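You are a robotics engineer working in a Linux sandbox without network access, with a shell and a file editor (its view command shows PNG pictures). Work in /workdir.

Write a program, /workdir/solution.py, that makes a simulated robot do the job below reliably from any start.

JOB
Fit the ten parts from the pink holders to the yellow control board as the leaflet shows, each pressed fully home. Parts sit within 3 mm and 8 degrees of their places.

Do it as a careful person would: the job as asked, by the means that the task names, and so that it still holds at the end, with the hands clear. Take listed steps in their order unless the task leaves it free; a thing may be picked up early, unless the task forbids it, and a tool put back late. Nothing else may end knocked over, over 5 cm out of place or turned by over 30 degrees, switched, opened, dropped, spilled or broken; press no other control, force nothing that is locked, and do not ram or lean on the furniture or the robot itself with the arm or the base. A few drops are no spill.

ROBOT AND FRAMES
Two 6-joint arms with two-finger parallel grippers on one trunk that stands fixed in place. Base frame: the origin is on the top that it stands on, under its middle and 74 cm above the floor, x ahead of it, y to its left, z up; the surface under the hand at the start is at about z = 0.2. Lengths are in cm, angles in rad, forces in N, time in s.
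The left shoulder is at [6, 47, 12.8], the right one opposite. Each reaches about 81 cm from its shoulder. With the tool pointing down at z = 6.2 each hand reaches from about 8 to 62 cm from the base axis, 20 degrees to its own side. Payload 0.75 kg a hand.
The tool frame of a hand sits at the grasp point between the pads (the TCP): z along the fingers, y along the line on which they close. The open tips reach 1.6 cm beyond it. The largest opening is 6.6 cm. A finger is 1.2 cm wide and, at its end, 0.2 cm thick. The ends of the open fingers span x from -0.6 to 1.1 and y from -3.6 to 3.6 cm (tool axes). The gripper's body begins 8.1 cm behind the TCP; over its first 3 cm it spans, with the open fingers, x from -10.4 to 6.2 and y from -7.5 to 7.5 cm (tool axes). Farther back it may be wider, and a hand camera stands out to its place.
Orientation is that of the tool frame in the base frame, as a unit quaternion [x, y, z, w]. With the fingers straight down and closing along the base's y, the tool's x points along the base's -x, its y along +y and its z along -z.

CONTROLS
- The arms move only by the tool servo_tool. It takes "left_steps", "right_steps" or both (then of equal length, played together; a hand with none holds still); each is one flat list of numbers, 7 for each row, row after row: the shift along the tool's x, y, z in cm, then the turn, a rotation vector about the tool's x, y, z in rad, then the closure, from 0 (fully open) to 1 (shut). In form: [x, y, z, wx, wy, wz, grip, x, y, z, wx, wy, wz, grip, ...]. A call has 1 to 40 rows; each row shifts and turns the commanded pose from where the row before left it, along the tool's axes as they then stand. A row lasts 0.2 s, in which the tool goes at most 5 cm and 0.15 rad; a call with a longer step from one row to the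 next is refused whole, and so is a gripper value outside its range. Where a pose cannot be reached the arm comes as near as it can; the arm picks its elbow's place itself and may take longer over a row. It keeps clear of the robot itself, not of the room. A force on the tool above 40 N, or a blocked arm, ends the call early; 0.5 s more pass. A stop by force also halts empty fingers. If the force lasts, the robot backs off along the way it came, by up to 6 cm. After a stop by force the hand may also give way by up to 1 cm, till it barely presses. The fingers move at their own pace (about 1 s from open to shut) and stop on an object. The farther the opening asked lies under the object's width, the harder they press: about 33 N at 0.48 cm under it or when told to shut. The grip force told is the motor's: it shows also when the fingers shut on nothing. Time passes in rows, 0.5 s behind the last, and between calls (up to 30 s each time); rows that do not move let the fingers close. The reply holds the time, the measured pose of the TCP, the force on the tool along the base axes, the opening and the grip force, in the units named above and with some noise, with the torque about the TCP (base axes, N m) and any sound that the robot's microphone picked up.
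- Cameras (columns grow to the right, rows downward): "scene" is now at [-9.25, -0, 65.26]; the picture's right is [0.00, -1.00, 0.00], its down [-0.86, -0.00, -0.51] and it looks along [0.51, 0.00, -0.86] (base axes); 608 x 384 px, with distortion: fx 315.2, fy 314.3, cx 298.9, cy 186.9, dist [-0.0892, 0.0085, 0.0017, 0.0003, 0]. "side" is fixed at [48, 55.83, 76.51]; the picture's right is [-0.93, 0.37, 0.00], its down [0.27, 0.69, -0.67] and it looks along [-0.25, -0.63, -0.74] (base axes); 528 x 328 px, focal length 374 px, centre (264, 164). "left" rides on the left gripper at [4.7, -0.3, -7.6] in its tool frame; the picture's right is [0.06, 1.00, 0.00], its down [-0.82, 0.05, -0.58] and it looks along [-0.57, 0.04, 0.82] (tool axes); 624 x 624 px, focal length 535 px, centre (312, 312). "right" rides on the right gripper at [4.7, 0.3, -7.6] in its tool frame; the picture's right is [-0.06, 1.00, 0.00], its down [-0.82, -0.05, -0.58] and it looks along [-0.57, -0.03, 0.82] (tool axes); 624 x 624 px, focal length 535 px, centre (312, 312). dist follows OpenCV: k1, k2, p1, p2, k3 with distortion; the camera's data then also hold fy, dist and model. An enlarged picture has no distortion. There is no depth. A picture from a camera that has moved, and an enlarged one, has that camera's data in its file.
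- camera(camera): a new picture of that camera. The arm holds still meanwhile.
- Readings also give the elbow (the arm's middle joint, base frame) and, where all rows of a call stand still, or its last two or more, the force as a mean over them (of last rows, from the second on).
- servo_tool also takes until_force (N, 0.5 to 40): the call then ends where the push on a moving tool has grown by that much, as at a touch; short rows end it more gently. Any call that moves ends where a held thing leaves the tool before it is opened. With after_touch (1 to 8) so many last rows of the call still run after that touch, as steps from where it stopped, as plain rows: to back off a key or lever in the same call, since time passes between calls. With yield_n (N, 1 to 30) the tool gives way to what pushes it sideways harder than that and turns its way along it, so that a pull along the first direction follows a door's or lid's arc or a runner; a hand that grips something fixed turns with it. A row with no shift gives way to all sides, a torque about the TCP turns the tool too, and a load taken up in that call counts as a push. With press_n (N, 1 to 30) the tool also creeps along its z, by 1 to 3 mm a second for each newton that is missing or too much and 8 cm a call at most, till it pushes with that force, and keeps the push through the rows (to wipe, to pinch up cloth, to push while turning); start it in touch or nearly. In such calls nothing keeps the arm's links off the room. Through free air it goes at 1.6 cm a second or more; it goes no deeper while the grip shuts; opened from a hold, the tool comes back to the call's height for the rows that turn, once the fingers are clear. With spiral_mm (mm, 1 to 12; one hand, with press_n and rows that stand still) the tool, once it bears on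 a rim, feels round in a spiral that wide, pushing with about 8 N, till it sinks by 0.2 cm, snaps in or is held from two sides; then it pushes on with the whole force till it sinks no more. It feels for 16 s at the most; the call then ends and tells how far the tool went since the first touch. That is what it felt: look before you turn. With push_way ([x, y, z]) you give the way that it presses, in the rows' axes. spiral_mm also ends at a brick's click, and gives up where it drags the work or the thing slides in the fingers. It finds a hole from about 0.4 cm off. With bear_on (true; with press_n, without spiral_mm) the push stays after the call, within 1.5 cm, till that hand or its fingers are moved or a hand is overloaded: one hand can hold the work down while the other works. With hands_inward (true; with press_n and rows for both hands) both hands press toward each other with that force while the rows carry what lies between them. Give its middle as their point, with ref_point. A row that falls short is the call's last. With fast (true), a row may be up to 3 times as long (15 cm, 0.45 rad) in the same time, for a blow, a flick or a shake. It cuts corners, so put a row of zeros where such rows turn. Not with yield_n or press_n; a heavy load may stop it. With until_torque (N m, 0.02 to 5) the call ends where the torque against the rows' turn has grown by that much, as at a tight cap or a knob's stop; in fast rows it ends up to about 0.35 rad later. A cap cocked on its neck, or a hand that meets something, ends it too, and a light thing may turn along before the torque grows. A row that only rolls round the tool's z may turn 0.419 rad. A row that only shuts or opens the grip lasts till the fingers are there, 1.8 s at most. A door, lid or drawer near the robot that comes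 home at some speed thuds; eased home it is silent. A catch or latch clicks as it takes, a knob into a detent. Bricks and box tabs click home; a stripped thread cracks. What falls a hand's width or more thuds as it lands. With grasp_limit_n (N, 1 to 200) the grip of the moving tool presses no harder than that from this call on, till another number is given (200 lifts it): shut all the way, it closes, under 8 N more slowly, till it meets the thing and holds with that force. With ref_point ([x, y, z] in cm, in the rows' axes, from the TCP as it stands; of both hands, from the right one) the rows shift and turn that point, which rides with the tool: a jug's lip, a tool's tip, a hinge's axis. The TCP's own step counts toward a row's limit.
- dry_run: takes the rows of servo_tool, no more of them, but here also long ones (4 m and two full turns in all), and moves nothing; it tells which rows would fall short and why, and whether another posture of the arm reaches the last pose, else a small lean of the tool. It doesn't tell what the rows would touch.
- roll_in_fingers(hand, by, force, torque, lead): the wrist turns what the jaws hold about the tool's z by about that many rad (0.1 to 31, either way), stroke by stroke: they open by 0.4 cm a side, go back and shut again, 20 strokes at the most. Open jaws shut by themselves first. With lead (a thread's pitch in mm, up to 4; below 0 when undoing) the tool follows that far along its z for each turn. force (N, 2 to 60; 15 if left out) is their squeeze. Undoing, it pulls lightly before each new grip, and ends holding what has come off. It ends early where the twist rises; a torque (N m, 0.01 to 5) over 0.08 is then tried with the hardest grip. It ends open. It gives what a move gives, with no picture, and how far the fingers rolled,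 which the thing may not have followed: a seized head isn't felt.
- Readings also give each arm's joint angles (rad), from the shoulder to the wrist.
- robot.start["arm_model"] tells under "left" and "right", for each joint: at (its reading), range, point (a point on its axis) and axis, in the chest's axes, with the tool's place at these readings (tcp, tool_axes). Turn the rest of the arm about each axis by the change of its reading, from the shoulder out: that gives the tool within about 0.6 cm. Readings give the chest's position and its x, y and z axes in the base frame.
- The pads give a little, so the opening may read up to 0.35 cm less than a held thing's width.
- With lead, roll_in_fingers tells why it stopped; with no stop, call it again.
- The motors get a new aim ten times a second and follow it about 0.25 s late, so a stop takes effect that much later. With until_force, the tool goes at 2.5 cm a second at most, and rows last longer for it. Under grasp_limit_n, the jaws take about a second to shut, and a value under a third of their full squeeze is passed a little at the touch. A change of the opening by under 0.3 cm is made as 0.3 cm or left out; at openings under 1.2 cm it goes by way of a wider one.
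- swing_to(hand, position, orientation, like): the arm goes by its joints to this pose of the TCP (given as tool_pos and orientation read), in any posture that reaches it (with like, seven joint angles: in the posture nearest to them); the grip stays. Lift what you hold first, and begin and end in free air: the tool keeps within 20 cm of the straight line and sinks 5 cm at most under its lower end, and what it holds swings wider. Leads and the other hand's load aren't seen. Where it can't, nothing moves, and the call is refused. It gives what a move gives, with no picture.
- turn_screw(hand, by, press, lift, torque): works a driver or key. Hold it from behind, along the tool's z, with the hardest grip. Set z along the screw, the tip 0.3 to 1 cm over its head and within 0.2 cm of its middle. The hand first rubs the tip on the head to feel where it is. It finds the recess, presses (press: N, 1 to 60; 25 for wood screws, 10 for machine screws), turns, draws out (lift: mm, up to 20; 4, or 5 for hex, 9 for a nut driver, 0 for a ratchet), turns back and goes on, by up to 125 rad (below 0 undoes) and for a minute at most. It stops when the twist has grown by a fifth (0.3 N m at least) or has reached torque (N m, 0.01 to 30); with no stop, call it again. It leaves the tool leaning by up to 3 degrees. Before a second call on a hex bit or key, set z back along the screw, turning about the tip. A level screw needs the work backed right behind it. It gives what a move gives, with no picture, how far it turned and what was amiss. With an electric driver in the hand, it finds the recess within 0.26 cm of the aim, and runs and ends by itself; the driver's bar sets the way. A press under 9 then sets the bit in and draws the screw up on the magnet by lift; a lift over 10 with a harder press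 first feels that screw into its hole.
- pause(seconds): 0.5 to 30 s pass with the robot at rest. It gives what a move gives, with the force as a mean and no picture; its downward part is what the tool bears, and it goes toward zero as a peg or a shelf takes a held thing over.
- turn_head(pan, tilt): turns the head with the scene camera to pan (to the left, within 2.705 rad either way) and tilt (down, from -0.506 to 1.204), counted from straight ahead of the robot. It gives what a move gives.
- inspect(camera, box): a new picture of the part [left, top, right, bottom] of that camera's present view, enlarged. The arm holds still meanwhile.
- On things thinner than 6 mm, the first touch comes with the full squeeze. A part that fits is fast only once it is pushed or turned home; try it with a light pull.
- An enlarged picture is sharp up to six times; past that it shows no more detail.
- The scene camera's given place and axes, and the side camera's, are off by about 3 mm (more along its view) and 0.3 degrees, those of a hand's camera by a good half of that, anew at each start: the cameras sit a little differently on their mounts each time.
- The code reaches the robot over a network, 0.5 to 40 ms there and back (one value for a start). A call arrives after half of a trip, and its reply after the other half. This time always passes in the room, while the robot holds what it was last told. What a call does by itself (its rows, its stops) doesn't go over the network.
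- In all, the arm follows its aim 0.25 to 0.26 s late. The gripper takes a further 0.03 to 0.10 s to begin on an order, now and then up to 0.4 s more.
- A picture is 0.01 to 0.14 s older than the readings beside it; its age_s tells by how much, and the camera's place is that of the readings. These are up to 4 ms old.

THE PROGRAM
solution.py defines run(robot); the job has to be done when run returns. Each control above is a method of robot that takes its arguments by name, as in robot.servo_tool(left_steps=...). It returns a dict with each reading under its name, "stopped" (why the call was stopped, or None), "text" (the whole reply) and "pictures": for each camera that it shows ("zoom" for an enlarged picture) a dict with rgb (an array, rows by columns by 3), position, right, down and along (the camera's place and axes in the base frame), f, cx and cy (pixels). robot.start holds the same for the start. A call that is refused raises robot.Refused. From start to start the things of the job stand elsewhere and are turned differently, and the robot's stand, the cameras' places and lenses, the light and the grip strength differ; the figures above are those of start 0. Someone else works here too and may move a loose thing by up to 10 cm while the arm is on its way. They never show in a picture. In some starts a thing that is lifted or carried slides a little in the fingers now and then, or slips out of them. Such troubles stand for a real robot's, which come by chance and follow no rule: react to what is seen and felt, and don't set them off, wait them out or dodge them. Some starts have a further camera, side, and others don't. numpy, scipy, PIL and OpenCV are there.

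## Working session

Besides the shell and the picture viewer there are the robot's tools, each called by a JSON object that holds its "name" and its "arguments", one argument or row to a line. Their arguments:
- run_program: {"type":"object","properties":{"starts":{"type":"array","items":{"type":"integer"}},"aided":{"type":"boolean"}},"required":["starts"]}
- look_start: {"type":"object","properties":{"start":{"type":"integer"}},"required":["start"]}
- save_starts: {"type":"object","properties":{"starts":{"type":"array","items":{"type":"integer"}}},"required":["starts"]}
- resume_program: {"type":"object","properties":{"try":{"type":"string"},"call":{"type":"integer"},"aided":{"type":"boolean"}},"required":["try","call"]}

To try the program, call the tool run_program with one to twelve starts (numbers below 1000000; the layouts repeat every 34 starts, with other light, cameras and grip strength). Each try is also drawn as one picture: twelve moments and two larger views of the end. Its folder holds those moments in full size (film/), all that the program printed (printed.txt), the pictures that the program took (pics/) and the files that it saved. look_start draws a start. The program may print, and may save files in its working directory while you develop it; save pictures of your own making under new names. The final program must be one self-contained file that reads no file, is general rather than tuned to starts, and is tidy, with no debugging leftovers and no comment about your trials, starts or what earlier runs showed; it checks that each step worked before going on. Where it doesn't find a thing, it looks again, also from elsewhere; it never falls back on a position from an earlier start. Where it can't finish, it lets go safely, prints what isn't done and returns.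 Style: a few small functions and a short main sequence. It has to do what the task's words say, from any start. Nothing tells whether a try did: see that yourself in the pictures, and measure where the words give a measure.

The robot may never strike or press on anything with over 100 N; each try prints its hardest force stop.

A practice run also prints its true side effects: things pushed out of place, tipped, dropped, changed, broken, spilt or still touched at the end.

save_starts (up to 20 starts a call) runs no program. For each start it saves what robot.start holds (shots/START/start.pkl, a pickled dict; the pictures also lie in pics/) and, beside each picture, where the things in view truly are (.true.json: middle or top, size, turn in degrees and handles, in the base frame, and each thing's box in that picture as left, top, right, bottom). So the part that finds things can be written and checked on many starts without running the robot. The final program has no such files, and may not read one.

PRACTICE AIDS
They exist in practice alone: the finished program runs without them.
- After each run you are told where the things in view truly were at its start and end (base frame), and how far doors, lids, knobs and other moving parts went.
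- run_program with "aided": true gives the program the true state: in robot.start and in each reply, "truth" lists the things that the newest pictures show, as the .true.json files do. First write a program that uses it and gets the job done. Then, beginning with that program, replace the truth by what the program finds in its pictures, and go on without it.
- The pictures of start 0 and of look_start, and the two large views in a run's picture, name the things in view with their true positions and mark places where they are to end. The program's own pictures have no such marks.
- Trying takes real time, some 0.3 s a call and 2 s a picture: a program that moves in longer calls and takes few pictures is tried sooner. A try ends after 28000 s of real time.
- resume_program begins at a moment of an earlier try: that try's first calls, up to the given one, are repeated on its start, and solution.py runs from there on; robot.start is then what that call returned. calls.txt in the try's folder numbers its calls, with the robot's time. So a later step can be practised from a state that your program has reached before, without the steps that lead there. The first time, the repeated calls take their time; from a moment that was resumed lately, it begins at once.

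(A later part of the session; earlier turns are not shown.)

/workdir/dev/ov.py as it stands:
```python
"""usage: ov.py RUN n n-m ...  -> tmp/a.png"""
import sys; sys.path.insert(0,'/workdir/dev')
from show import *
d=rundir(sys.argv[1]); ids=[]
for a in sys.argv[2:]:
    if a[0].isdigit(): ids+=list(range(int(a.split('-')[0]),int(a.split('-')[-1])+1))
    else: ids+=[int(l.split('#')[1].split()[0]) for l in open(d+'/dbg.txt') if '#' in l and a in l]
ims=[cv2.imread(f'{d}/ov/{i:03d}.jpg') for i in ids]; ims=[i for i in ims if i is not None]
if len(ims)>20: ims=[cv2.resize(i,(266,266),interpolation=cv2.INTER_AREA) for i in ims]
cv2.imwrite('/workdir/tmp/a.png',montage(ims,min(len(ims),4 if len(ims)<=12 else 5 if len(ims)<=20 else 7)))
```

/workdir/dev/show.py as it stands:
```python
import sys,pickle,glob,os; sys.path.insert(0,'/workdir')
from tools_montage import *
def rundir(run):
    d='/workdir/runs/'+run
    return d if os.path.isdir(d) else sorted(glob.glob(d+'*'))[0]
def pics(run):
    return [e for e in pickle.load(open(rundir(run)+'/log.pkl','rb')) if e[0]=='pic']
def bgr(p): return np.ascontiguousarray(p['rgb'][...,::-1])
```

```bash
cd /workdir; cat src/90_main.py src/20_solids.py src/30_models.py
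```

```text
# ---------------------------------------------------------------- the job

def fit_part(cell, part):
    cell.survey()
    dbg.checkpoint(cell, f"part{cell.parts.index(part)}_{dbg.state['calls']}") #DBG
    if part not in cell.loose and found_in_socket(cell, part):
        return
    arm = next((arm for arm in cell.arms.values() if arm.held and arm.held.part is part), None) or pick(cell, part)
    seat = plan_insertion(arm, part, inv(arm.held.pose), arm.held.width)[1]
    if seat is None:
        arm = hand_over(arm)
        seat = plan_insertion(arm, part, inv(arm.held.pose), arm.held.width)[1]
    if seat is None:
        raise Setback(f"the {part.name} has to be taken anew from the table")
    if not secure(arm, part, insert(arm, seat)):
        raise Setback(f"the {part.name} is not in its socket")


def clear_hands(cell):
    """Lays down what is held and parks both arms, the empty hand first."""
    for arm in sorted(cell.arms.values(), key=lambda arm: arm.held is not None):
        for _ in range(3):
            try:
                arm.bias = np.zeros(6)
                if arm.held:
                    lift(arm, 4)
                    put_down(arm)
                elif arm.room(arm.pose(), arm.hand) < 3:
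                    let_go(arm, 1.0, 4)
                    lift(arm, 3)
                arm.park()
                break
            except (Setback, cell.robot.Refused) as trouble:
                print("While clearing the hands:", trouble)
                dbg.say("SETBACK while clearing", trouble) #DBG


def persist(cell, step, attempts):
    """Tries a step till it works; tells whether it did."""
    attempts = min(attempts, 6) #DBG
    for cell.setbacks in range(attempts):
        try:
            step()
            return True
        except Exception as trouble:
            print("Setback:", trouble)
            dbg.trouble(trouble) #DBG
            clear_hands(cell)
    return False


def run(robot):
    cell = Cell(robot, parts_in_order())
    cell, resumed = dbg.begin(globals(), robot) #DBG
    set_up = [cell.find_board] + [arm.calibrate for arm in cell.arms.values()]
    set_up = set_up * (not resumed) #DBG
    if all(persist(cell, step, 3) for step in set_up):
        for part in cell.parts * 2:
            if dbg.again(part): continue #DBG
            if part not in cell.fitted:
                persist(cell, functools.partial(fit_part, cell, part), 10)
    clear_hands(cell)
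    missing = [part.name for part in cell.parts if part not in cell.fitted]
    print("Not done: " + ", ".join(missing) if missing else "All ten parts are fitted.")
# ---------------------------------------------------------------- solids

PAINT = dict(yellow=(180, 155, 22), black=(52, 50, 48), hole=(15, 15, 15), rim=(150, 150, 140), mint=(62, 150, 95),
             grey=(135, 135, 130), white=(210, 205, 185), green=(45, 140, 50), red=(175, 35, 30),
             orange=(215, 105, 25), blue=(35, 70, 155), brass=(135, 95, 25), steel=(160, 155, 140),
             plate=(80, 80, 75), deepmint=(30, 85, 50), deepgrey=(75, 75, 70), pcb=(28, 66, 33),
             bar=(42, 100, 54), gold=(150, 115, 60), digit=(120, 28, 24), screw=(110, 100, 85), case=(38, 38, 36),
             pink=(195, 150, 145), paper=(220, 220, 215))


def block(paint, x, y, dx, dy, z0, z1, fillet=0.0):
    corners = itertools.product((x - dx / 2, x + dx / 2), (y - dy / 2, y + dy / 2), (z0, z1))
    return paint, np.array(list(corners), float), fillet


def mark(paint, x, y, dx, dy, z):
    return block(paint, x, y, dx, dy, z - 0.01, z + 0.003)


def post(paint, x, y, diameter, z0, z1, fillet=0.0, sides=20):
    angles = np.arange(sides) * 2 * PI / sides
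    ring = np.c_[np.cos(angles), np.sin(angles)] * diameter / 2 + [x, y]
    return paint, np.array([[*point, z] for point in ring for z in (z0, z1)]), fillet


def placed(solids, T):
    return [(paint, apply(T, corners), fillet) for paint, corners, fillet in solids]


def facets(corners, step):
    """The planes of a convex solid, and samples of its edges with direction and both face normals."""
    hull = ConvexHull(corners)
    normals, samples = hull.equations[:, :3], []
    for i, neighbours in enumerate(hull.neighbors):
        for j in neighbours[(neighbours > i) & (normals[neighbours] @ normals[i] < 0.999)]:
            a, b = corners[np.intersect1d(hull.simplices[i], hull.simplices[j])]
            count = max(1, int(norm(b - a) / step))
            along = (np.arange(count)[:, None] + 0.5) / count
            rest = np.r_[(b - a) / count, normals[i], normals[j]]
            samples.append(np.c_[a + along * (b - a), np.tile(rest, (count, 1))])
    return np.unique(hull.equations.round(5) + 0.0, axis=0), np.vstack(samples)


class Shape:
    """A union of painted convex solids."""

    def __init__(self, solids, step=0.12):
        planes, samples = zip(*(facets(corners, step) for _, corners, _ in solids))
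        self.solids = solids
        self.paint = np.array([PAINT[paint] for paint, _, _ in solids], float)
        self.corners = np.vstack([corners for _, corners, _ in solids])
        self.planes = np.vstack(planes).astype("f4")
        self.first = np.cumsum([0] + [len(p) for p in planes[:-1]])
        self.points, self.steps, self.normal1, self.normal2 = np.hsplit(np.vstack(samples), 4)
        self.owner = np.repeat(np.arange(len(solids)), [len(s) for s in samples])
        self.fillet = np.array([fillet for _, _, fillet in solids])[self.owner, None]
        self.outline = np.vstack([self.corners, self.points])

    def distance(self, points):
        """A lower bound of each point's distance; negative inside."""
        heights = self.planes[:, :3] @ points.T.astype("f4") + self.planes[:, 3:]
        return np.min([part.max(0) for part in np.split(heights, self.first[1:])], axis=0)

    def cast(self, eye, rays):
        """For each ray the distance to the first solid, its index (-1 for none) and the plane hit."""
        slope = self.planes[:, :3] @ rays.T.astype("f4") + np.float32(1e-9)
        reach = -(self.planes[:, :3] @ eye + self.planes[:, 3]).astype("f4")[:, None] / slope
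        inward, outward = np.where(slope < 0, reach, np.float32(0)), np.where(slope > 0, reach, np.float32(1e9))
        enter = np.array([part.max(0) for part in np.split(inward, self.first[1:])])
        enter[enter >= [part.min(0) for part in np.split(outward, self.first[1:])]] = 1e9
        depth = enter.min(0)
        return depth, np.where(depth < 1e9, enter.argmin(0), -1), (inward == depth).argmax(0)

    def hides(self, eye, points):
        return self.cast(eye, unit(points - eye))[0] < norm(points - eye, axis=1) - 0.2

    def edges(self, eye, wanted=True):
        """The edge samples seen from the eye: point, step along the edge, side vector, paint on both sides."""
        front1, front2 = [((eye - self.points) * n).sum(1) > 0 for n in (self.normal1, self.normal2)]
        sharp = (self.normal1 * self.normal2).sum(1) < 0.75
        i = np.flatnonzero(((front1 ^ front2) | (front1 & sharp)) & wanted)
        sight = self.points[i] - eye
        side = unit(np.cross(self.steps[i], sight))
        (depth1, hit1, face1), (depth2, hit2, face2) = [self.cast(eye, unit(sight + e * side)) for e in (-0.015, 0.015)]
        paint1, paint2 = [np.where(hit[:, None] < 0, np.nan, self.paint[hit]) for hit in (hit1, hit2)]
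        flush = (paint1 == paint2).all(1) & ((self.planes[face1, :3] * self.planes[face2, :3]).sum(1) > 0.9)
        own1, own2, far = hit1 == self.owner[i], hit2 == self.owner[i], norm(sight, axis=1) - 0.15
        seen = (own1 | own2) & ~flush & (own1 | (depth1 > far)) & (own2 | (depth2 > far))
        middle = unit(self.normal1[i] + self.normal2[i])
        out = np.where((front1 & front2)[i, None], middle, side * np.sign((side * middle).sum(1))[:, None])
        rounded = self.points[i] + self.fillet[i] * (out - middle / (middle * self.normal1[i]).sum(1)[:, None])
        return rounded[seen], self.steps[i][seen], side[seen], paint1[seen], paint2[seen]


def clearance(shape, T, other):
    """The gap between a shape at the pose T and another in its own frame."""
    near = other.outline[norm(other.outline - T[:3, 3], axis=1) < 30]
    gap = other.distance(apply(T, shape.outline)).min()
    return min(gap, shape.distance(apply(inv(T), near)).min()) if len(near) else gap


# ---------------------------------------------------------------- the board, the parts and the hand

MAT, HOLDER_HEIGHT, BOARD_HEIGHT, OPENING, TIP = 0.2, 2.0, 2.56, 6.6, 1.6


def slot(x, y, dx, dy, z):
    return [block("rim", x, y, dx + 0.19, dy + 0.19, z - 0.01, z + 0.001), mark("hole", x, y, dx, dy, z)]


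def board_solids():
    """The board as it looks, with its origin in the middle of its top."""
    solids = [block("yellow", 0, 0, 13.6, 22, -0.16, 0)]
    for y in (7.8, 2.2):
        solids += [block("black", 4, y, 3, 3, 0, 1.3, 0.02)] + slot(4.8, y, 0.11, 0.64, 1.3)
        solids += slot(4, y + 0.8, 0.64, 0.11, 1.3) + slot(4, y - 0.8, 0.64, 0.11, 1.3) + slot(3.3, y, 0.64, 0.11, 1.3)
    for y, colour in ((7.8, "green"), (2.2, "red"), (-3.4, "orange")):
        solids += [block("black", -0.4, y, 1.1, 3.2, 0, 1.4, 0.02), mark(colour, -1.45, y - 1.2, 0.44, 0.94, 0)]
        solids += slot(-0.4, y + 0.82, 0.11, 0.82, 1.4) + slot(-0.4, y - 0.82, 0.11, 0.82, 1.4)
    for y, width, colour in ((7.6, 3.35, "mint"), (2.2, 2.6, "grey")):
        solids += [block(colour, -4.6, y, 1.8, width, 0, 1, 0.02), mark("deep" + colour, -4.75, y, 0.57, width - 0.6, 1),
                   mark("deep" + colour, -4.08, y + width / 2 - 0.55, 0.2, 0.32, 1)]
    solids += [block("white", -4.6, -4, 1.6, 4.6, 0, 1, 0.02), mark("grey", -4.6, -3.3, 0.64, 2.18, 1),
               mark("grey", -4.3, -5.7, 0.48, 0.48, 1), block("white", 4.2, -5.8, 0.9, 4.6, 0, 1.1, 0.02),
               mark("grey", 4.2, -5.1, 0.34, 2.48, 1.1), mark("grey", 4.2, -7.15, 0.34, 1.18, 1.1)]
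    return solids


BOARD = Shape(board_solids(), 0.2)
BOARD_BULK = [s for s in board_solids() if np.ptp(s[1][:, 2]) > 0.1] + [
    block("plate", 0, 0, 15.6, 24, MAT - BOARD_HEIGHT, MAT + 0.4 - BOARD_HEIGHT),
    block("steel", -0.8, -8.8, 1.3, 1.3, 0, 0.7), block("steel", -0.8, -8.8, 0.6, 0.6, 0, 2.2),
    block("black", 5.7, 5, 0.8, 0.8, 0, 1.2), block("black", 3.6, -1.3, 2, 0.8, 0, 1.2),
    *(block("brass", x, y, 0.6, 0.6, -2, 0.2) for x in (-6.2, 6.2) for y in (-10.4, 10.4))]
ROBOT_BULK = [post("case", 0, 0, 11, 0, 9, sides=8), post("case", -2, 0, 7, 0, 22, sides=8),
              *(post("case", 5, y, size, 0, z, sides=8) for y in (-47, 47) for size, z in ((19, 14), (25, 2)))]


HOLDER = Shape([block("pink", 0, 0, 15.2, 10.8, 0.3, 1.8, 0.1), block("case", 0, 0, 15.6, 11.2, 0, 0.3)], 0.3)


def finger(gap, sign):
    sections = ((TIP, -0.35, 0.85, 0, 0.2), (-4.4, -2.2, 2.7, 0.3, 2.8), (-8, -2.2, 2.7, 0.5, 2.9))
    return "case", np.array([[x, sign * (gap / 2 + y), z] for z, x0, x1, y0, y1 in sections
                             for x in (x0, x1) for y in (y0, y1)]), 0.0


@functools.lru_cache(None)
def hand_shape(gap, whole=True):
    body = [block("case", 0, 0, 6, 15, -11, -8.1), block("case", 4.6, 0, 3.2, 1.8, -11, -7.7),
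            block("case", -7.3, 0, 8.8, 4.6, -13.4, -8.4), block("case", 0, 0, 7, 7, -23, -11)]
    return Shape([finger(gap, 1), finger(gap, -1)] + body * whole, 0.5)


class Part:
    """A part in the frame of its seat: the origin under the middle of its body, z up."""

    def __init__(self, name, solids, seat, lies, stands=(), twins=(), spins=1, sunk=0.0, bore=0.0):
        """lies, stands: the directions that point up when it rests firmly, or less so; twins: other poses that look
        nearly alike; spins: in how many ways it fits; sunk: its depth in a holder; bore: how far it goes onto a shaft."""
        self.name, self.seat, self.sunk = name, shift(*seat), sunk
        self.lies, self.rests = lies, [*lies, *stands]
        self.shape, self.twins = Shape(solids), [np.eye(4), *twins]
        self.spins, self.round = [turn(z=2 * PI * k / spins) for k in range(spins)], spins > 2
        low, high = self.shape.corners.min(0), self.shape.corners.max(0)
        self.body, self.middle = np.array([*(high - low)[:2], high[2]]), (low + high) / 2
        self.stroke, self.tip = bore or -low[2], np.array([0, 0, low[2]])
        self.bulk = [solid for solid in solids if np.ptp(solid[1], axis=0).min() > 0.05]


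FLAT = [(1, 0, 0), (-1, 0, 0)]
ON_END, UPRIGHT, UPSIDE_DOWN = [(0, 1, 0), (0, -1, 0)], [(0, 0, 1)], [(0, 0, -1)]
ASKEW = [up for up in itertools.product((-1, 0, 1), repeat=3) if np.abs(up).sum() > 1]


def fuse(colour, y):
    solids = [block(colour, 0, 0, 0.8, 2.86, 0, 2.1, 0.1), block(colour, 0, 0, 0.87, 2.9, 1.84, 2.14, 0.07),
              *(block("steel", 0, side, 0.09, 0.81, -1.25, 0) for side in (-0.82, 0.82))]
    return Part(f"{colour} fuse", solids, (-0.4, y, 1.4), FLAT[:1], ON_END[:1] + UPSIDE_DOWN, spins=2)


def relay(name, y):
    solids = [block("blue", 0, 0, 2.6, 2.6, 0, 2.5, 0.17), block("brass", 0.8, 0, 0.09, 0.62, -1.1, 0),
              *(block("brass", *place, 0.62, 0.09, -1.1, 0) for place in ((0, 0.8), (0, -0.8), (-0.7, 0))),
              mark("white", -0.9, 0, 0.4, 2.12, 2.5)]
    return Part(f"relay {name}", solids, (4, y, 1.3), FLAT + ON_END + UPSIDE_DOWN, UPRIGHT,
                [turn(z=k * PI / 2) for k in (1, 2, 3)])


def card():
    solids = [block("bar", 0, 0, 0.58, 5, 2.5, 3.3, 0.09), block("pcb", 0, 0, 0.15, 5, 0, 2.6),
              block("pcb", 0, 0.7, 0.15, 2.26, -0.8, 0), block("pcb", 0, -1.35, 0.15, 0.96, -0.8, 0),
              block("gold", -0.07, 0.8, 0.02, 1.4, 0.5, 1.9), block("case", -0.13, 0.8, 0.12, 0.96, 0.72, 1.68),
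              *(block("gold", -0.07, y, 0.02, 0.2, z, z + 0.34) for y in (-1.7, -1.2, -0.7) for z in (0.51, 1.43))]
    return Part("controller card", solids, (4.2, -5.8, 1.1), FLAT, UPRIGHT, [turn(z=PI)], sunk=0.8)


def plug(name, colour, poles, y):
    width = 0.75 * poles
    solids = [block(colour, 0, 0, 1.4, width, 0, 1.64, 0.08), block(colour, -0.15, 0, 0.54, width - 0.3, -0.8, 0, 0.02),
              block(colour, 0.52, width / 2 - 0.39, 0.17, 0.3, -0.8, 0, 0.02),
              *(post("screw", 0.095, 0.75 * (i + 0.5) - width / 2, 0.55, 1.63, 1.7, sides=10) for i in range(poles))]
    return Part(f"{name} plug", solids, (-4.6, y, 1), FLAT + UPSIDE_DOWN, ON_END + UPRIGHT, [turn(z=PI)])


def display():
    solids = [block("case", 0, 0, 2.2, 4.6, 0, 1.3, 0.04), mark("digit", 0, 0, 1.88, 4.26, 1.3),
              block("case", 0, 0.7, 0.42, 2, -0.8, 0), block("case", 0.31, -1.7, 0.28, 0.28, -0.8, 0),
              *(mark("white", -0.67, y, 0.17, 0.17, 1.303) for y in (0.7, -0.61, -1.92))]
    tilted = [(0.64, 0, 0.77), (-0.64, 0, 0.77)]
    return Part("display", solids, (-4.6, -4, 1), FLAT + UPSIDE_DOWN + tilted, ON_END + UPRIGHT, [turn(z=PI)])


def knob():
    body = np.vstack([post("case", 0, 0, 2.01, 0, 1.41)[1], post("case", 0, 0, 1.72, 1, 1.6)[1]])
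    solids = [("case", body, 0.0), post("hole", 0, 0, 0.65, -0.003, 0.01, sides=10)]
    return Part("knob", solids, (-0.8, -8.8, 1.14), FLAT[:1] + UPRIGHT + UPSIDE_DOWN, (), [shift(z=1.6) @ turn(x=PI)],
                spins=12, bore=1.05)


def parts_in_order():
    return [fuse("green", 7.8), fuse("red", 2.2), fuse("orange", -3.4), relay("K1", 7.8), relay("K2", 2.2), card(),
            plug("green", "mint", 4, 7.6), plug("grey", "grey", 3, 2.2), display(), knob()]
```

```bash
cd /workdir; cat src/40_vision.py
```

```text
# ---------------------------------------------------------------- fitting shapes to pictures

def camera_pose(picture):
    axes = Rotation.from_matrix(np.array([picture["right"], picture["down"], picture["along"]]).T)
    return frame(axes.as_matrix(), picture["position"])


def grid(xs, ys):
    return np.dstack(np.meshgrid(xs, ys))


class View:
    """An undistorted picture, the camera's pose, and the (shape, pose) pairs that may hide things in it."""

    def __init__(self, picture, pose, gain=1.0, blockers=()):
        self.image = cv2.GaussianBlur(picture["rgb"] * np.float32(gain), (0, 0), 0.7)
        self.f, self.centre = picture["f"], np.array([picture["cx"], picture["cy"]]) - 0.5
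        self.size = np.array(self.image.shape[1::-1])
        self.picture, self.pose, self.eye, self.blockers = picture, pose, pose[:3, 3], list(blockers)

    def pixels(self, points):
        local = (points - self.eye) @ self.pose[:3, :3]
        return local[..., :2] / np.maximum(local[..., 2:], 0.1) * self.f + self.centre

    def rays(self, pixels):
        flat = (pixels - self.centre) / self.f
        return unit(np.concatenate([flat, np.ones_like(flat[..., :1])], -1)) @ self.pose[:3, :3].T

    def colours(self, pixels, blur=0.0):
        image = cv2.GaussianBlur(self.image, (0, 0), blur) if blur > 0.6 else self.image
        return cv2.remap(image, pixels.astype("f4"), None, cv2.INTER_LINEAR, borderMode=cv2.BORDER_REPLICATE)

    def cast(self, shape, T, rays):
        return shape.cast(apply(inv(T), self.eye), rays @ T[:3, :3])

    def inside(self, pixels):
        return ((pixels > 2) & (pixels < self.size - 3)).all(-1)

    def shows(self, points):
        seen = self.inside(self.pixels(points))
        for shape, T in self.blockers:
            sight = points[seen] - self.eye
            seen[seen] = self.cast(shape, T, unit(sight))[0] > norm(sight, axis=1) - 0.1
        return seen

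    def scale(self, point):
        """Pixels per cm at a point."""
        return self.f / max(1.0, (point - self.eye) @ self.pose[:3, 2])


def likeness(colours, paint):
    """From 0 to 1: how well colours agree with a paint. The more vivid the paint, the less its shading counts."""
    pale = (0.25 + 0.75 * paint.min(-1) / paint.max(-1))[..., None]
    paint = paint * np.clip(colours.sum(-1, keepdims=True) / paint.sum(-1, keepdims=True), pale, pale**-0.3)
    hue = ((unit(colours + 25) - unit(paint + 25)) ** 2).sum(-1)
    light = np.abs(np.log((colours.sum(-1) + 40) / (paint.sum(-1) + 40)) + 0.1)
    return np.exp(-hue / 0.13**2 / 2 - (np.maximum(light - 0.35, 0) / 0.3) ** 2 / 2)


def visible_edges(shape, T, view):
    points, steps, sides, paint1, paint2 = shape.edges(apply(inv(T), view.eye), view.inside(view.pixels(apply(T, shape.points))))
    seen = view.shows(apply(T, points))
    return points[seen], steps[seen], sides[seen], paint1[seen], paint2[seen]


def match(edges, T, view, reach):
    """For each edge sample the best picture edge across it: its pixel, the normal, a weight, the sample's length."""
    points, steps, sides, paint1, paint2 = edges
    pixels = view.pixels(apply(T, points))
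    along = view.pixels(apply(T, points + steps)) - pixels
    normals = unit(along[:, ::-1] * [1, -1])
    normals *= np.sign(((view.pixels(apply(T, points + 0.01 * sides)) - pixels) * normals).sum(1))[:, None]
    offsets = np.arange(-reach - 3, reach + 4.0)
    profile = view.colours(pixels[:, None] + offsets[:, None] * normals[:, None])
    slope = (profile[:, 4:-2] - profile[:, 2:-4]) / 2
    open1, open2 = np.isnan(paint1[:, :1]), np.isnan(paint2[:, :1])
    paint1, paint2 = np.where(open1, paint2, paint1)[:, None], np.where(open2, paint1, paint2)[:, None]
    like1, like2 = likeness(profile[:, 1:-5], paint1), likeness(profile[:, 5:-1], paint2)
    agree = np.where(open1, 1 - 0.7 * like1, 0.15 + 0.85 * like1) * np.where(open2, 1 - 0.7 * like2, 0.15 + 0.85 * like2)
    strength = np.where((paint1 != paint2).any(2), np.maximum((slope * unit(paint2 - paint1)).sum(2), 0), norm(slope, axis=2))
    peak = (strength[:, 1:-1] > strength[:, :-2]) & (strength[:, 1:-1] >= strength[:, 2:])
    score = peak * (strength / (strength + 4) * agree)[:, 1:-1] * np.exp(-(offsets[4:-4] / reach) ** 2)
    rows, best = np.arange(len(points)), score.argmax(1)
    a, b, c = strength[rows, best], strength[rows, best + 1], strength[rows, best + 2]
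    offset = offsets[best + 4] + np.clip((a - c) / (2 * (a - 2 * b + c) - 1e-6), -0.5, 0.5)
    return pixels + offset[:, None] * normals, normals, score[rows, best], norm(along, axis=1)


def fit(shape, T, views, spread, reaches=(8, 5, 3, 3), prior=None, axes=np.eye(3)):
    """Moves a shape till its edges lie on those in the pictures.

    spread says how far it may stray from the prior pose, along and about the given axes."""
    prior, axes = T if prior is None else prior, np.kron(np.eye(2), axes)
    stiffness = axes * 8 / np.array(spread) ** 2 @ axes.T
    for reach in reaches:
        seen = [(view, visible_edges(shape, T, view)) for view in views]
        matches = [(view, edges[0], *match(edges, T, view, reach)[:3]) for view, edges in seen if len(edges[0]) >= 10]
        for _ in range(3):
            matrix, vector = stiffness, stiffness @ difference(prior, T)
            for view, samples, targets, normals, weights in matches:
                points = apply(T, samples)
                local = (points - view.eye) @ view.pose[:3, :3]
                error = ((targets - view.pixels(points)) * normals).sum(1)
                pull = np.c_[normals, -(normals * local[:, :2]).sum(1) / local[:, 2]] * view.f / local[:, 2:] @ view.pose[:3, :3].T
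                J = np.c_[pull, np.cross(points - T[:3, 3], pull)]
                weighted = J.T * weights / (1 + (error / (reach / 3)) ** 2)
                matrix, vector = matrix + weighted @ J, vector + weighted @ error
            step = np.linalg.solve(matrix, vector)
            T = frame(rot(*step[3:]) @ T[:3, :3], T[:3, 3] + step[:3])
    return T


def balanced_share(normals, lengths, shares):
    """The share of the edges that is found, which is high only if they are found running all ways."""
    found, shown = [np.linalg.det(normals.T * (lengths * share) @ normals) for share in (shares, 1)]
    return np.sqrt(max(found, 0) / (shown + 1e-6))


def agreement(shape, T, view):
    """The share of the edges that the picture bears out in the right colours, and their length in view, in cm."""
    edges = visible_edges(shape, T, view)
    if len(edges[0]) < 10:
        return 0.0, 0.0
    targets, normals, weights, lengths = match(edges, T, view, 4)
    scale = view.scale(T[:3, 3])
    error = ((targets - view.pixels(apply(T, edges[0]))) * normals).sum(1) / max(1, scale / 35)
    return balanced_share(normals, lengths, weights * np.exp(-error**2 / 2)), lengths.sum() / scale


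def quality(shape, T, view):
    """The share of the edges that the picture shows in any colour: over 0.5 where the pose is right, else under 0.4."""
    points, steps = visible_edges(shape, T, view)[:2]
    if len(points) < 10:
        return 0.0
    pixels, pitch = view.pixels(apply(T, points)), max(1, view.scale(T[:3, 3]) / 30)
    along = view.pixels(apply(T, points + steps)) - pixels
    normals = unit(along[:, ::-1] * [1, -1])
    window = grid(np.arange(-1, 2), np.arange(-2, 3)).reshape(-1, 2) * pitch @ np.stack([unit(along), normals], 1)
    light = np.log(view.colours(pixels[:, None] + window, pitch / 2) + 20).reshape(-1, 5, 3, 3)
    across = (((light[:, 2:] - light[:, :-2]).mean(2) / 2) ** 2).mean(2)
    aslant = (((light[:, 1:-1, 2] - light[:, 1:-1, 0]) / 2) ** 2).mean(2)
    return balanced_share(normals, norm(along, axis=1), (across / (across + 8 * aslant + 0.02**2)).max(1))


def gradients(image):
    """The products of the brightness's slopes along x and y at each pixel: xx, yy and xy."""
    light = np.log(image + 20)
    gx, gy = cv2.Sobel(light, -1, 1, 0) / 8, cv2.Sobel(light, -1, 0, 1) / 8
    return (gx * gx).mean(2), (gy * gy).mean(2), (gx * gy).mean(2)


class Patch:
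    """Maps of the edge directions and paints around a place in a view, for trying many poses quickly."""
    SCALE = 16

    def __init__(self, part, view, place, radius):
        self.part, self.view, self.radius = part, view, radius
        self.zoom = self.SCALE / view.scale(place)
        half = int((radius + 3.6) * self.SCALE)
        self.width, self.origin = 2 * half + 1, view.pixels(place) - half / self.zoom
        pixels = grid(np.arange(self.width), np.arange(self.width)) / self.zoom + self.origin
        image = view.colours(pixels, 0.4 / self.zoom)
        coarse = view.rays(pixels[::3, ::3]).reshape(-1, 3) * (norm(place - view.eye) - 0.4) + view.eye
        seen = view.shows(coarse).reshape(pixels[::3, ::3].shape[:2]).astype("f4")
        seen = cv2.resize(seen, image.shape[:2])
        xx, yy, xy = gradients(image)
        angle, strength = np.arctan2(2 * xy, xx - yy) / 2, (xx + yy) / (xx + yy + 0.022**2)
        edges = np.array([cv2.GaussianBlur(cv2.dilate(strength * np.cos(angle - k * PI / 8) ** 8, np.ones((3, 3))), (0, 0), 0.8)
                          for k in range(8)])
        self.edges = (edges - 0.5 * edges.mean(0) - 0.25) * seen
        self.paints = np.array([(2 * likeness(image, paint) * novelty(image, self.SCALE) - 1) * seen
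                                for paint in part.shape.paint], "f4")

    def cells(self, points):
        return (self.view.pixels(points) - self.origin) * self.zoom

    def score(self, T, shifts=np.zeros((1, 2), int)):
        shape, stride = self.part.shape, [1, self.width]
        points, steps = shape.edges(apply(inv(T), self.view.eye))[:2]
        cells = self.cells(apply(T, points))
        along = self.cells(apply(T, points + steps)) - cells
        bins = np.round(np.arctan2(along[:, 1], along[:, 0]) / PI * 8 + 4).astype(int) % 8
        low, high = cells.min(0).astype(int), cells.max(0)
        area = grid(np.arange(low[0], high[0], 3), np.arange(low[1], high[1], 3)).reshape(-1, 2).astype(int)
        hit = self.view.cast(shape, T, self.view.rays(area / self.zoom + self.origin))[1]
        edge = self.edges.take((bins * self.width**2 + cells.round().astype(int) @ stride)[:, None] + shifts @ stride, mode="clip")
        paint = self.paints.take((hit * self.width**2 + area @ stride)[hit >= 0, None] + shifts @ stride, mode="clip")
        return norm(along, axis=1) @ edge / self.SCALE + paint.sum(0) * (3 / self.SCALE) ** 2

    def slide(self, T, normal):
        """The best place for the part within the plane with this normal, and its score."""
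        steps = np.arange(-self.radius * self.SCALE, self.radius * self.SCALE + 1, 2 if self.radius > 0.7 else 1).astype(int)
        shifts = grid(steps, steps).reshape(-1, 2)
        scores = self.score(T, shifts)
        ray = self.view.rays(self.view.pixels(T[:3, 3]) + shifts[scores.argmax()] / self.zoom)
        return scores.max(), frame(T[:3, :3], self.view.eye + ray * ((T[:3, 3] - self.view.eye) @ normal) / (ray @ normal))

    def evidence(self, T):
        """How much speaks for a pose, roughly in cm of edge."""
        share, length = agreement(self.part.shape, T, self.view)
        return length * (1.2 * (share - 0.15) + 0.6 * (quality(self.part.shape, T, self.view) - 0.45)) + 0.5 * self.score(T)[0]


def novelty(image, scale):
    """From 0 to 1: how much each pixel stands out from the background around it."""
    small = cv2.resize(np.clip(image, 0, 255).astype("u1"), None, fx=4 / scale, fy=4 / scale, interpolation=cv2.INTER_AREA)
    background = cv2.resize(cv2.medianBlur(small, 29), image.shape[1::-1]).astype("f4")
    return 1 - np.exp(-(np.log((image + 20) / (background + 20)) ** 2).mean(2) / 0.08**2)


def resting(part, R, place, floor):
    lowest = (part.shape.corners @ R.T)[:, 2].min() + part.sunk * (R[2, 2] > 0.9)
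    return frame(R, [*(place - R @ part.middle)[:2], floor - lowest])


def floors(world, eye, place):
    """The heights of the surfaces on which a thing that is seen toward a place may rest."""
    return [MAT] + [floor for floor in (HOLDER_HEIGHT, BOARD_HEIGHT) if world.distance(np.array(
        [[*on_ray(eye, place, floor + z)[:2], floor - 0.08] for z in (0.5, 1.1, 1.7)])).min() < 0]


def search(part, view, place, world, ups):
    """The poses in which the part may lie toward a place, as (evidence, quality, pose), best first."""
    found, body = [], np.vstack([part.shape.corners[part.shape.corners[:, 2] > 0.3], part.body * UP / 2])
    for floor in floors(world, view.eye, place):
        spot, peaks = on_ray(view.eye, place, floor + 1), []
        patch = Patch(part, view, spot, 1.8)
        for up in ups:
            yaws = [0.0] if part.round and not any(up[:2]) else np.arange(30) * PI / 15
            ring = [patch.slide(resting(part, rot(z=yaw) @ raising(up), spot, floor), UP) for yaw in yaws]
            peaks += [ring[i] for i in range(len(ring)) if ring[i][0] >= max(ring[i - 1][0], ring[(i + 1) % len(ring)][0])]
        for _, T in sorted(peaks, key=lambda peak: -peak[0])[:10]:
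            T = fit(part.shape, T, [view], (0.6, 0.6, 0.25, 0.3, 0.3, 0.4), (12, 8, 5, 3, 3)[int(view.scale(spot) < 35):])
            unlikely = 6 * max(0, -0.2 - world.distance(apply(T, body)).min()) + 1.5 * (floor == BOARD_HEIGHT)
            found.append((patch.evidence(T) - unlikely, quality(part.shape, T, view), T))
    return sorted(found, key=lambda entry: -entry[0])


def search_closely(part, view, place, world):
    """Like search, but where no resting pose is convincing it also tries those of a part that leans on something."""
    found = search(part, view, place, world, part.rests)
    for attempt in range(3):
        if found[0][1] < 0.68:
            leaning = [[0.4 * np.cos(angle), 0.4 * np.sin(angle), 1] @ found[0][2][:3, :3] for angle in np.arange(8) * PI / 4]
            more = search(part, view, place, world, ASKEW if attempt == 1 else leaning)
            found = sorted(found + [(evidence - 1.5, *rest) for evidence, *rest in more], key=lambda entry: -entry[0])
    return [entry for k, entry in enumerate(found) if not any(alike(entry[2], better[2], 0.4) for better in found[:k])]


def follow(part, T, view, spread, axes=np.eye(3)):
    """Finds a part again near a pose; returns the new pose and the patch of the view around it."""
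    patch = Patch(part, view, apply(T, part.middle), max(0.4, 2 * spread[0]))
    return fit(part.shape, patch.slide(T, view.pose[:3, 2])[1], [view], spread, prior=T, axes=axes), patch


def fit_board(view, T, slack):
    """The board's pose in a view that may be aimed wrongly by `slack` pixels, and the share of its edges found."""
    if slack > 12:
        pixels = grid(*(np.arange(-slack, size + slack, 6) for size in view.size))
        rays = view.rays(pixels.reshape(-1, 2))
        expected = (view.cast(BOARD, T, rays)[1] == 0).reshape(pixels.shape[:2]).astype("f4") * 2 - 1
        seen = view.shows(view.eye + 12 * rays).reshape(expected.shape)
        yellow = (likeness(view.colours(pixels), BOARD.paint[0]) * 2 - 1) * seen
        margin = slack // 6
        scores = cv2.matchTemplate(expected, yellow[margin:-margin, margin:-margin].astype("f4"), cv2.TM_CCORR)
        across, down = (margin - np.array(cv2.minMaxLoc(scores)[3])) * 6 / view.f
        T = view.pose @ turn(-down, across) @ inv(view.pose) @ T
    spread = np.array([1, 1, 1, 0.05, 0.05, 0.05]) * min(1, slack / 40)
    T = fit(BOARD, T, [view], spread, (20, 14, 9, 5, 3, 3) if slack > 12 else (12, 7, 4, 3))
    return T, agreement(BOARD, T, view)[0]


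def white_balance(view, T):
    """The gains that give the tops of the white sockets their nominal colour."""
    points = apply(T, [[x, y, z] for x, middle, z in ((-5.2, -4, 1), (-3.95, -4, 1), (3.88, -5.8, 1.1), (4.52, -5.8, 1.1))
                       for y in middle + np.arange(-2, 2.1, 0.25)])
    points = points[view.shows(points)]
    return PAINT["white"] / np.median(view.colours(view.pixels(points)[None])[0], axis=0) if len(points) > 10 else np.ones(3)
```

```bash
cd /workdir; ls runs | tail -30; cat dev/l.sh; W=170 dev/l.sh 034_start62 100 190 | head -90
```

```text
030_start42
030_start43
030_start44
030_start45
031_start5
032_start3
033_start46
033_start47
033_start48
033_start49
033_start50
033_start51
033_start52
033_start53
033_start54
033_start55
033_start56
033_start57
034_start58
034_start59
034_start60
034_start61
034_start62
034_start63
034_start64
034_start65
034_start66
034_start67
034_start85
034_start88
#!/bin/bash
# usage: l.sh RUN fromcall tocall [grep -v pattern]
d=$(ls -d /workdir/runs/$1* | head -1); awk -v a=$2 -v b=$3 '{c=substr($1,2)+0; if (substr($1,1,1)!="[" ) {if(p) print} else if (c>=a && c<=b) {p=1; print} else p=0}' $d/dbg.txt | grep -v -e adjust -e calibrate -e leaflet -e '] holder' -e sighting -e "${4:-zzzz}" | sed 's/  */ /g; s/\[ /[/g; s/np.float64//g; s/^\[\([0-9]*\) [^]]*\]/\1/' | cut -c1-${W:-170}
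115 stock {'controller card': (36.6, -30.5, 3.2), 'display': (45.6, -27.3, 1.2), 'green plug': (44.9, 4.7, 0.9), 'orange fuse': (37.6, 5.9, 0.6), 'green fuse': (24.4, -2.
115 CK part0_115 call 107
115 plans [('left', 7.8), ('right', 7.6)]
118 #56 examine green fuse 0.78 [19.26 4.75 -1.71 -1.77 -3.19] true [23.7, -1.6, 0.9] err [0.67 -0.59 -0.09] yaw -1 tilt 86/82
120 #57 track green fuse 0.86 [] true [23.7, -1.6, 0.9] err [0.75 -0.63 -0.18] yaw 0 tilt 83/82
120 #58 track green fuse 0.81 [] true [23.7, -1.6, 0.9] err [0.66 -0.55 -0.08] yaw -0 tilt 82/82
120 #59 track green fuse 0.86 [] true [23.7, -1.6, 0.9] err [0.76 -0.61 -0.2 ] yaw -0 tilt 80/82
120 verdict [0.81 0.86] [21.05 17.19]
120 hue green fuse 127.89
120 plans [('left', 7.8), ('right', 7.1)]
120 pick right 7.11 2.90 4.30 [-0.98 0. -0.18] [1.73 0. 1.13]
124 #60 track green fuse 0.88 [] true [23.7, -1.6, 0.9] err [0.76 -0.58 -0.16] yaw -0 tilt 82/82
126 #61 track green fuse 0.84 [] true [23.7, -1.6, 0.9] err [0.79 -0.58 -0.13] yaw -0 tilt 83/82
130 REPLY right stopped in row 3 (right hand): the force on the tool passed its limit at 42 N (the readings are from after the stop); the commanded pose is now the measur
130 SETBACK the right arm met something
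142 stock {'controller card': (36.6, -30.5, 3.2), 'display': (45.6, -27.3, 1.2), 'green plug': (44.9, 4.7, 0.9), 'orange fuse': (37.6, 5.9, 0.6), 'green fuse': (24.4, -2.
142 CK part0_142 call 135
142 plans [('left', 7.9), ('right', 7.6)]
145 #65 examine green fuse 0.84 [20.42 6.1 5.32 1.88 1.37] true [23.7, -1.6, 0.9] err [0.71 -0.62 -0.13] yaw -0 tilt 82/82
147 #66 track green fuse 0.84 [] true [23.7, -1.6, 0.9] err [0.75 -0.6 -0.22] yaw -1 tilt 79/82
147 #67 track green fuse 0.85 [] true [23.7, -1.6, 0.9] err [0.78 -0.59 -0.23] yaw -1 tilt 80/82
147 #68 track green fuse 0.84 [] true [23.7, -1.6, 0.9] err [0.76 -0.59 -0.23] yaw -1 tilt 79/82
147 verdict [0.85 0.84] [21.24 17.79]
147 hue green fuse 127.86
147 plans [('left', 7.9), ('right', 7.7)]
147 pick right 7.74 2.90 4.30 [-1. 0. 0.] [1.52 0. 1.32]
151 #69 track green fuse 0.80 [] true [23.7, -1.6, 0.9] err [0.66 -0.59 -0.13] yaw -0 tilt 80/82
153 #70 track green fuse 0.78 [] true [23.7, -1.6, 0.9] err [0.65 -0.61 -0.14] yaw -0 tilt 81/82
157 SETBACK the right arm met something
169 stock {'controller card': (36.6, -30.5, 3.2), 'display': (45.6, -27.3, 1.2), 'green plug': (44.9, 4.7, 0.9), 'orange fuse': (37.6, 5.9, 0.6), 'green fuse': (24.4, -2.
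169 CK part0_169 call 162
169 plans [('left', 8.1), ('right', 8.8)]
172 #74 examine green fuse 0.81 [17.57 4.99 3.79 1.84 1.34] true [23.7, -1.6, 0.9] err [0.71 -0.63 -0.23] yaw -0 tilt 79/82
174 #75 track green fuse 0.87 [] true [23.7, -1.6, 0.9] err [0.68 -0.62 -0.22] yaw -1 tilt 79/82
174 #76 track green fuse 0.83 [] true [23.7, -1.6, 0.9] err [0.68 -0.64 -0.22] yaw -1 tilt 79/82
174 #77 track green fuse 0.87 [] true [23.7, -1.6, 0.9] err [0.68 -0.62 -0.21] yaw -1 tilt 79/82
174 verdict [0.83 0.87] [19.98 18.73]
174 hue green fuse 128.24
174 plans [('left', 8.1), ('right', 8.5)]
174 pick left 8.08 2.90 4.30 [-1. 0. -0.] [1.51 0. 1.32]
178 #78 track green fuse 0.81 [] true [23.7, -1.6, 0.9] err [0.59 -0.72 -0.11] yaw -0 tilt 80/82
180 #79 track green fuse 0.80 [] true [23.7, -1.6, 0.9] err [0.57 -0.7 -0.11] yaw 0 tilt 82/82
184 SETBACK the left arm met something
185 REPLY left stopped in row 1 (left hand): the force on the tool passed its limit at 40 N (the readings are from after the stop); the commanded pose is now the measured
```

```bash
cd /workdir; ls runs/034_start62/ runs/034_start62/ov | head -30; python3 dev/ov.py 034_start62 56 57 60 61 65 69 70 78 79; awk '$1>=122 && $1<=131' runs/034_start62/joints.txt | cut -c1-200
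```

```text
runs/034_start62/:
calls.txt
ck_hover0_230.pkl
ck_hover1_345.pkl
ck_hover2_475.pkl
ck_hover3_571.pkl
ck_hover4_647.pkl
ck_hover5_711.pkl
ck_hover6_791.pkl
ck_hover7_910.pkl
ck_hover7_990.pkl
ck_hover8_1084.pkl
ck_hover9_1169.pkl
ck_part0_115.pkl
ck_part0_142.pkl
ck_part0_169.pkl
ck_part0_196.pkl
ck_part1_309.pkl
ck_part2_408.pkl
ck_part2_440.pkl
ck_part3_536.pkl
ck_part4_612.pkl
ck_part5_694.pkl
ck_part6_753.pkl
ck_part7_875.pkl
ck_part7_972.pkl
ck_part8_1067.pkl
ck_part9_1150.pkl
dbg.txt
film
122 0 1.314014242791059 0.5696089730421375 1.390147596097196 -0.2540696048594002 1.0149735357859455 -0.5663428529078784 1.3098059662182377 0.5802019833367972 1.3940950205350813 -0.2532461080798907 1.0
123 0 1.3140142427911463 0.5492180199460981 1.390147596097196 -0.2540696048594002 1.0149735357859455 -0.5663428529074377 1.310217875418846 0.5800423615501821 1.3944078299932692 -0.2499180341685291 1.0
125 0 1.2832838161706122 0.5999621636375551 1.4390975050472228 -0.23286908030253806 0.9002677639159192 -0.5766806228276501 1.2859583411266087 0.6048095709390113 1.4448082362264878 -0.2345476587846272 
127 0 1.269053623383911 0.6425728735496962 1.4494990781552282 -0.2235976086548781 0.8374085180155174 -0.5909178571612846 1.2811324835394577 0.6268221546822648 1.449518210913935 -0.23318229232907678 0.
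128 0 1.2645207786235948 0.6500728735496948 1.451667194570679 -0.2198499114383155 0.8299085180155132 -0.5978110909773792 1.2782456058202811 0.6260334404796412 1.4499453996435754 -0.2253456779393337 0.
129 0 1.2614313727228672 0.6575728735496935 1.4536217166213086 -0.2198499114383155 0.8224085180155103 -0.6019517052702311 1.277239371574566 0.6245930986890306 1.4526339286693128 -0.22434644827381206 0
130 0 1.2588450839449974 0.6650728735496931 1.4542319741590684 -0.2198499114383155 0.8149085180155087 -0.6061069430901854 1.2773590433079594 0.6235782757557595 1.4537893777630786 -0.22472375518669208 
131 0 1.2773590433079594 0.6235782757557595 1.4537893777630786 -0.22472375518669208 0.854620922032445 -0.5833637569048938 1.2764657344578834 0.6226841099399846 1.455442987372754 -0.2249496127136914 0.
```

View /workdir/tmp/a.png

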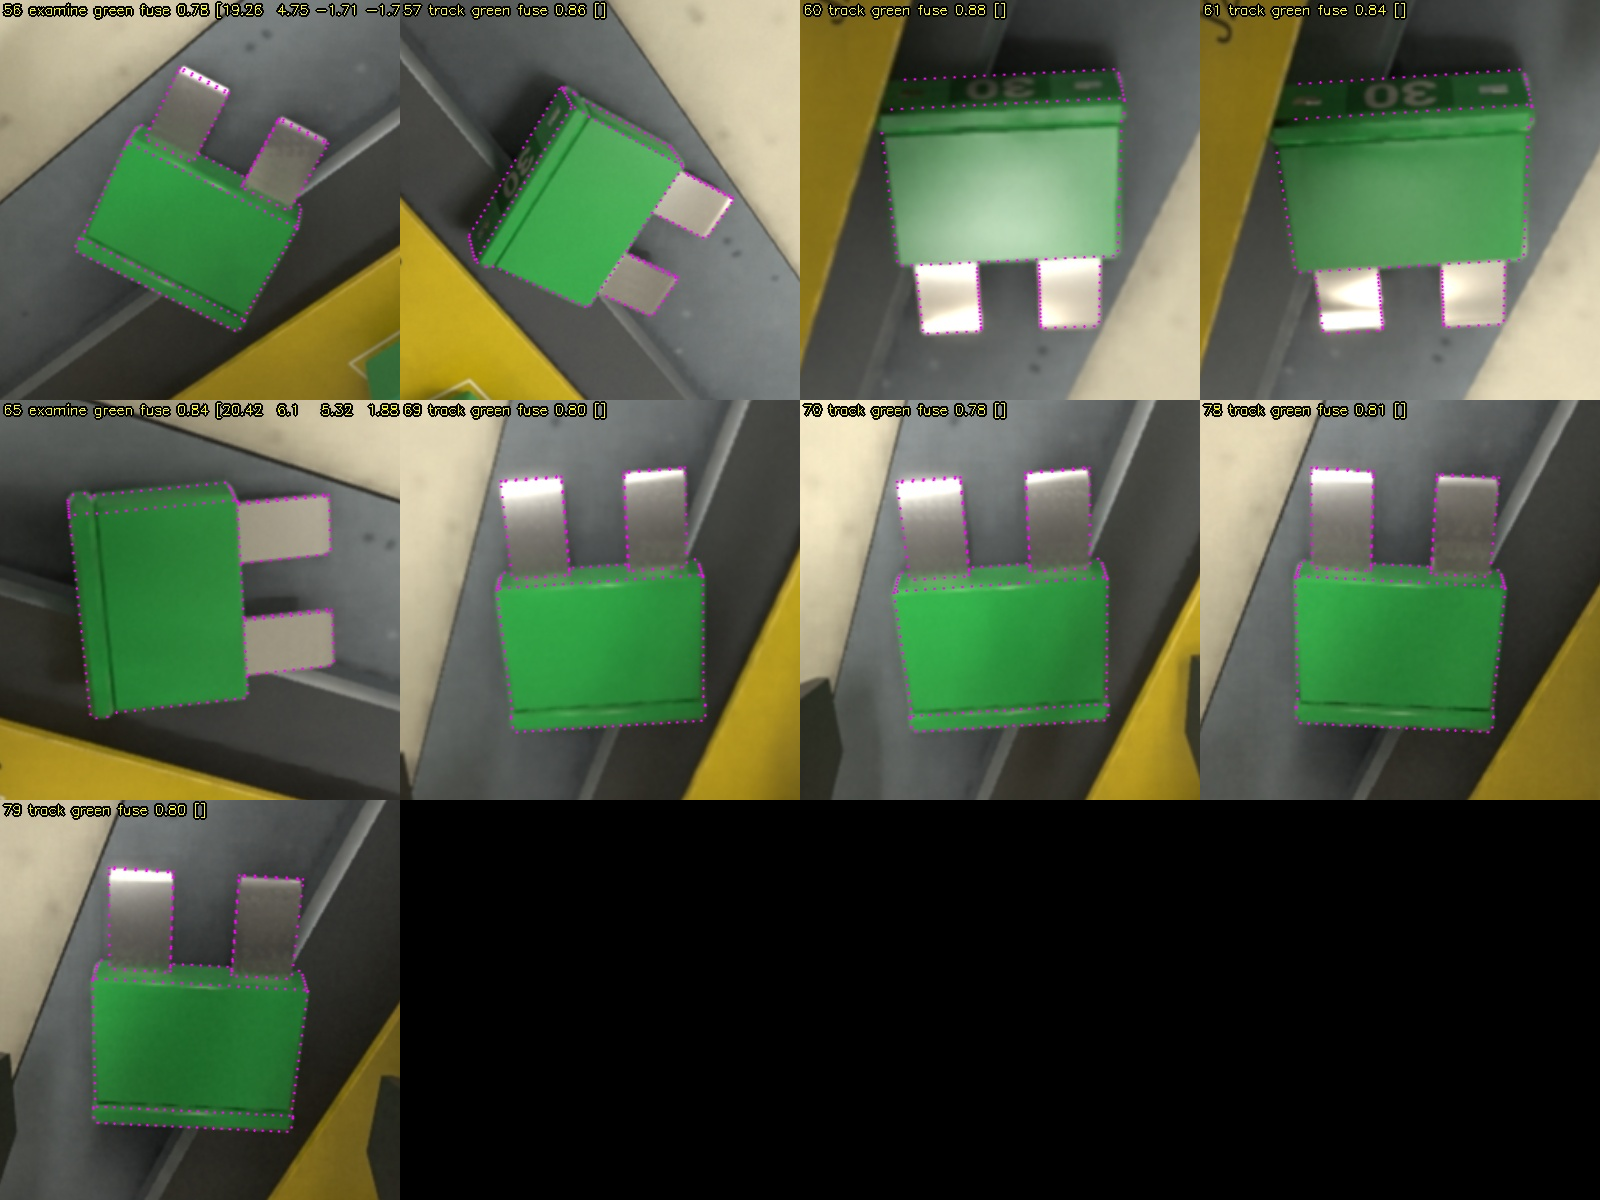

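```bash
cd /workdir; ls runs/034_start62/ov | grep plan | head -5; grep -n "def plan" -A12 dev/dbg.py; sed -n 1,40p dev/t_picks.py; grep -n "def checkpoint" -A25 dev/dbg.py
```

```text
137:def plan(cell,part,T):
138-    if SAVE: pickle.dump(dict(part=part.name,T=T,world=cell.world.solids,board=cell.board,arms={s:(a.offset,a.base) for s,a in cell.arms.items()}),open(f"plan{state['calls']:04d}.pkl",'wb'))
139-
140-_seen=set()
141-def again(part):
142-    r=part.name in _seen; _seen.add(part.name); return r
from off import *
dbg.say=lambda *a:None; dbg.stock=lambda *a:None
import os
for s in ([int(a) for a in sys.argv[1:]] or paths()):
    cell=offline(s); out=[]; t0=time.process_time()
    f=f'/workdir/tmp/loose{s}.pkl'
    if not os.path.exists(f): cell.survey(); pickle.dump({p.name:T for p,T in cell.loose.items()},open(f,'wb'))
    loose=pickle.load(open(f,'rb')); cell.scenery=find_holders(cell.tiles)+find_leaflets(cell.tiles,cell.board)
    cell.loose={p:loose[p.name] for p in cell.parts if p.name in loose}
    for p in cell.parts:
        if p in cell.loose:
            T=cell.loose.pop(p); cell.rebuild(); arm,g=best_pick(cell,p,T)
            out.append(f"{arm.side[0]}{g.cost:.1f}/{g.width:.1f}" if g else f'NOGRASP({p.name})')
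        else: out.append('UNSEEN')
        cell.fitted.append(p)
    print(s,f'{time.process_time()-t0:.0f}s',' '.join(out),flush=True)
60:def checkpoint(cell,tag):
61-    import copy
62-    def plain(v):
63-        n=type(v).__name__
64-        if n=='Part': return ('@part',v.name)
65-        if n=='Track': return ('@track',{k:plain(x) for k,x in v.__dict__.items()})
66-        if n=='Shape': return ('@shape',v.solids)
67-        if n=='View': return None
68-        if n=='Sighting': return ('@sighting',[plain(x) for x in v])
69-        if n=='tuple' and len(v)==2 and type(v[0]).__name__=='Part': return ('@pair',[plain(x) for x in v])
70-        if n in('dict','defaultdict','Counter'): return ('@dict',[(plain(k),plain(x)) for k,x in v.items()],n)
71-        if n=='list': return [plain(x) for x in v]
72-        return v
73-    d=dict(cell={k:plain(v) for k,v in cell.__dict__.items() if k not in('robot','arms','parts','world','views')},
74-      arms={s:{k:plain(v) for k,v in a.__dict__.items() if k!='cell'} for s,a in cell.arms.items()},calls=state.get('move',0),n=state['n'],start=cell.robot.start)
75-    pickle.dump(d,open(f'ck_{tag}.pkl','wb')); say('CK',tag,'call',state.get('move',0)); open('/workdir/dev/ck_index.txt','a').write(f"{cell.reply['time_s']}|{cell.reply['left_tool_pos']}|{cell.reply['right_tool_pos']}|{os.path.abspath(f'ck_{tag}.pkl')}\n")
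76-def restore(g,robot,path=None):
77-    import collections
78-    if not path:
79-        st=robot.start; rows=[l.strip().split('|') for l in open('/workdir/dev/ck_index.txt')]
80-        rows=[r for r in rows if os.path.exists(r[3]) and os.path.dirname(r[3]).split('_')[-1]==os.getcwd().split('_')[-1] and not os.path.dirname(r[3])==os.getcwd()]
81-        path=min(rows,key=lambda r:abs(float(r[0])-st['time_s'])*.1+np.abs(np.array(eval(r[1]))-st['left_tool_pos']).sum()+np.abs(np.array(eval(r[2]))-st['right_tool_pos']).sum())[3]; print('resumed',path)
82-    d=pickle.load(open(path,'rb'))
83-    parts=g['parts_in_order'](); by={p.name:p for p in parts}
84-    def full(v):
85-        if isinstance(v,tuple) and len(v)>1 and isinstance(v[0],str) and v[0][0]=='@':
```

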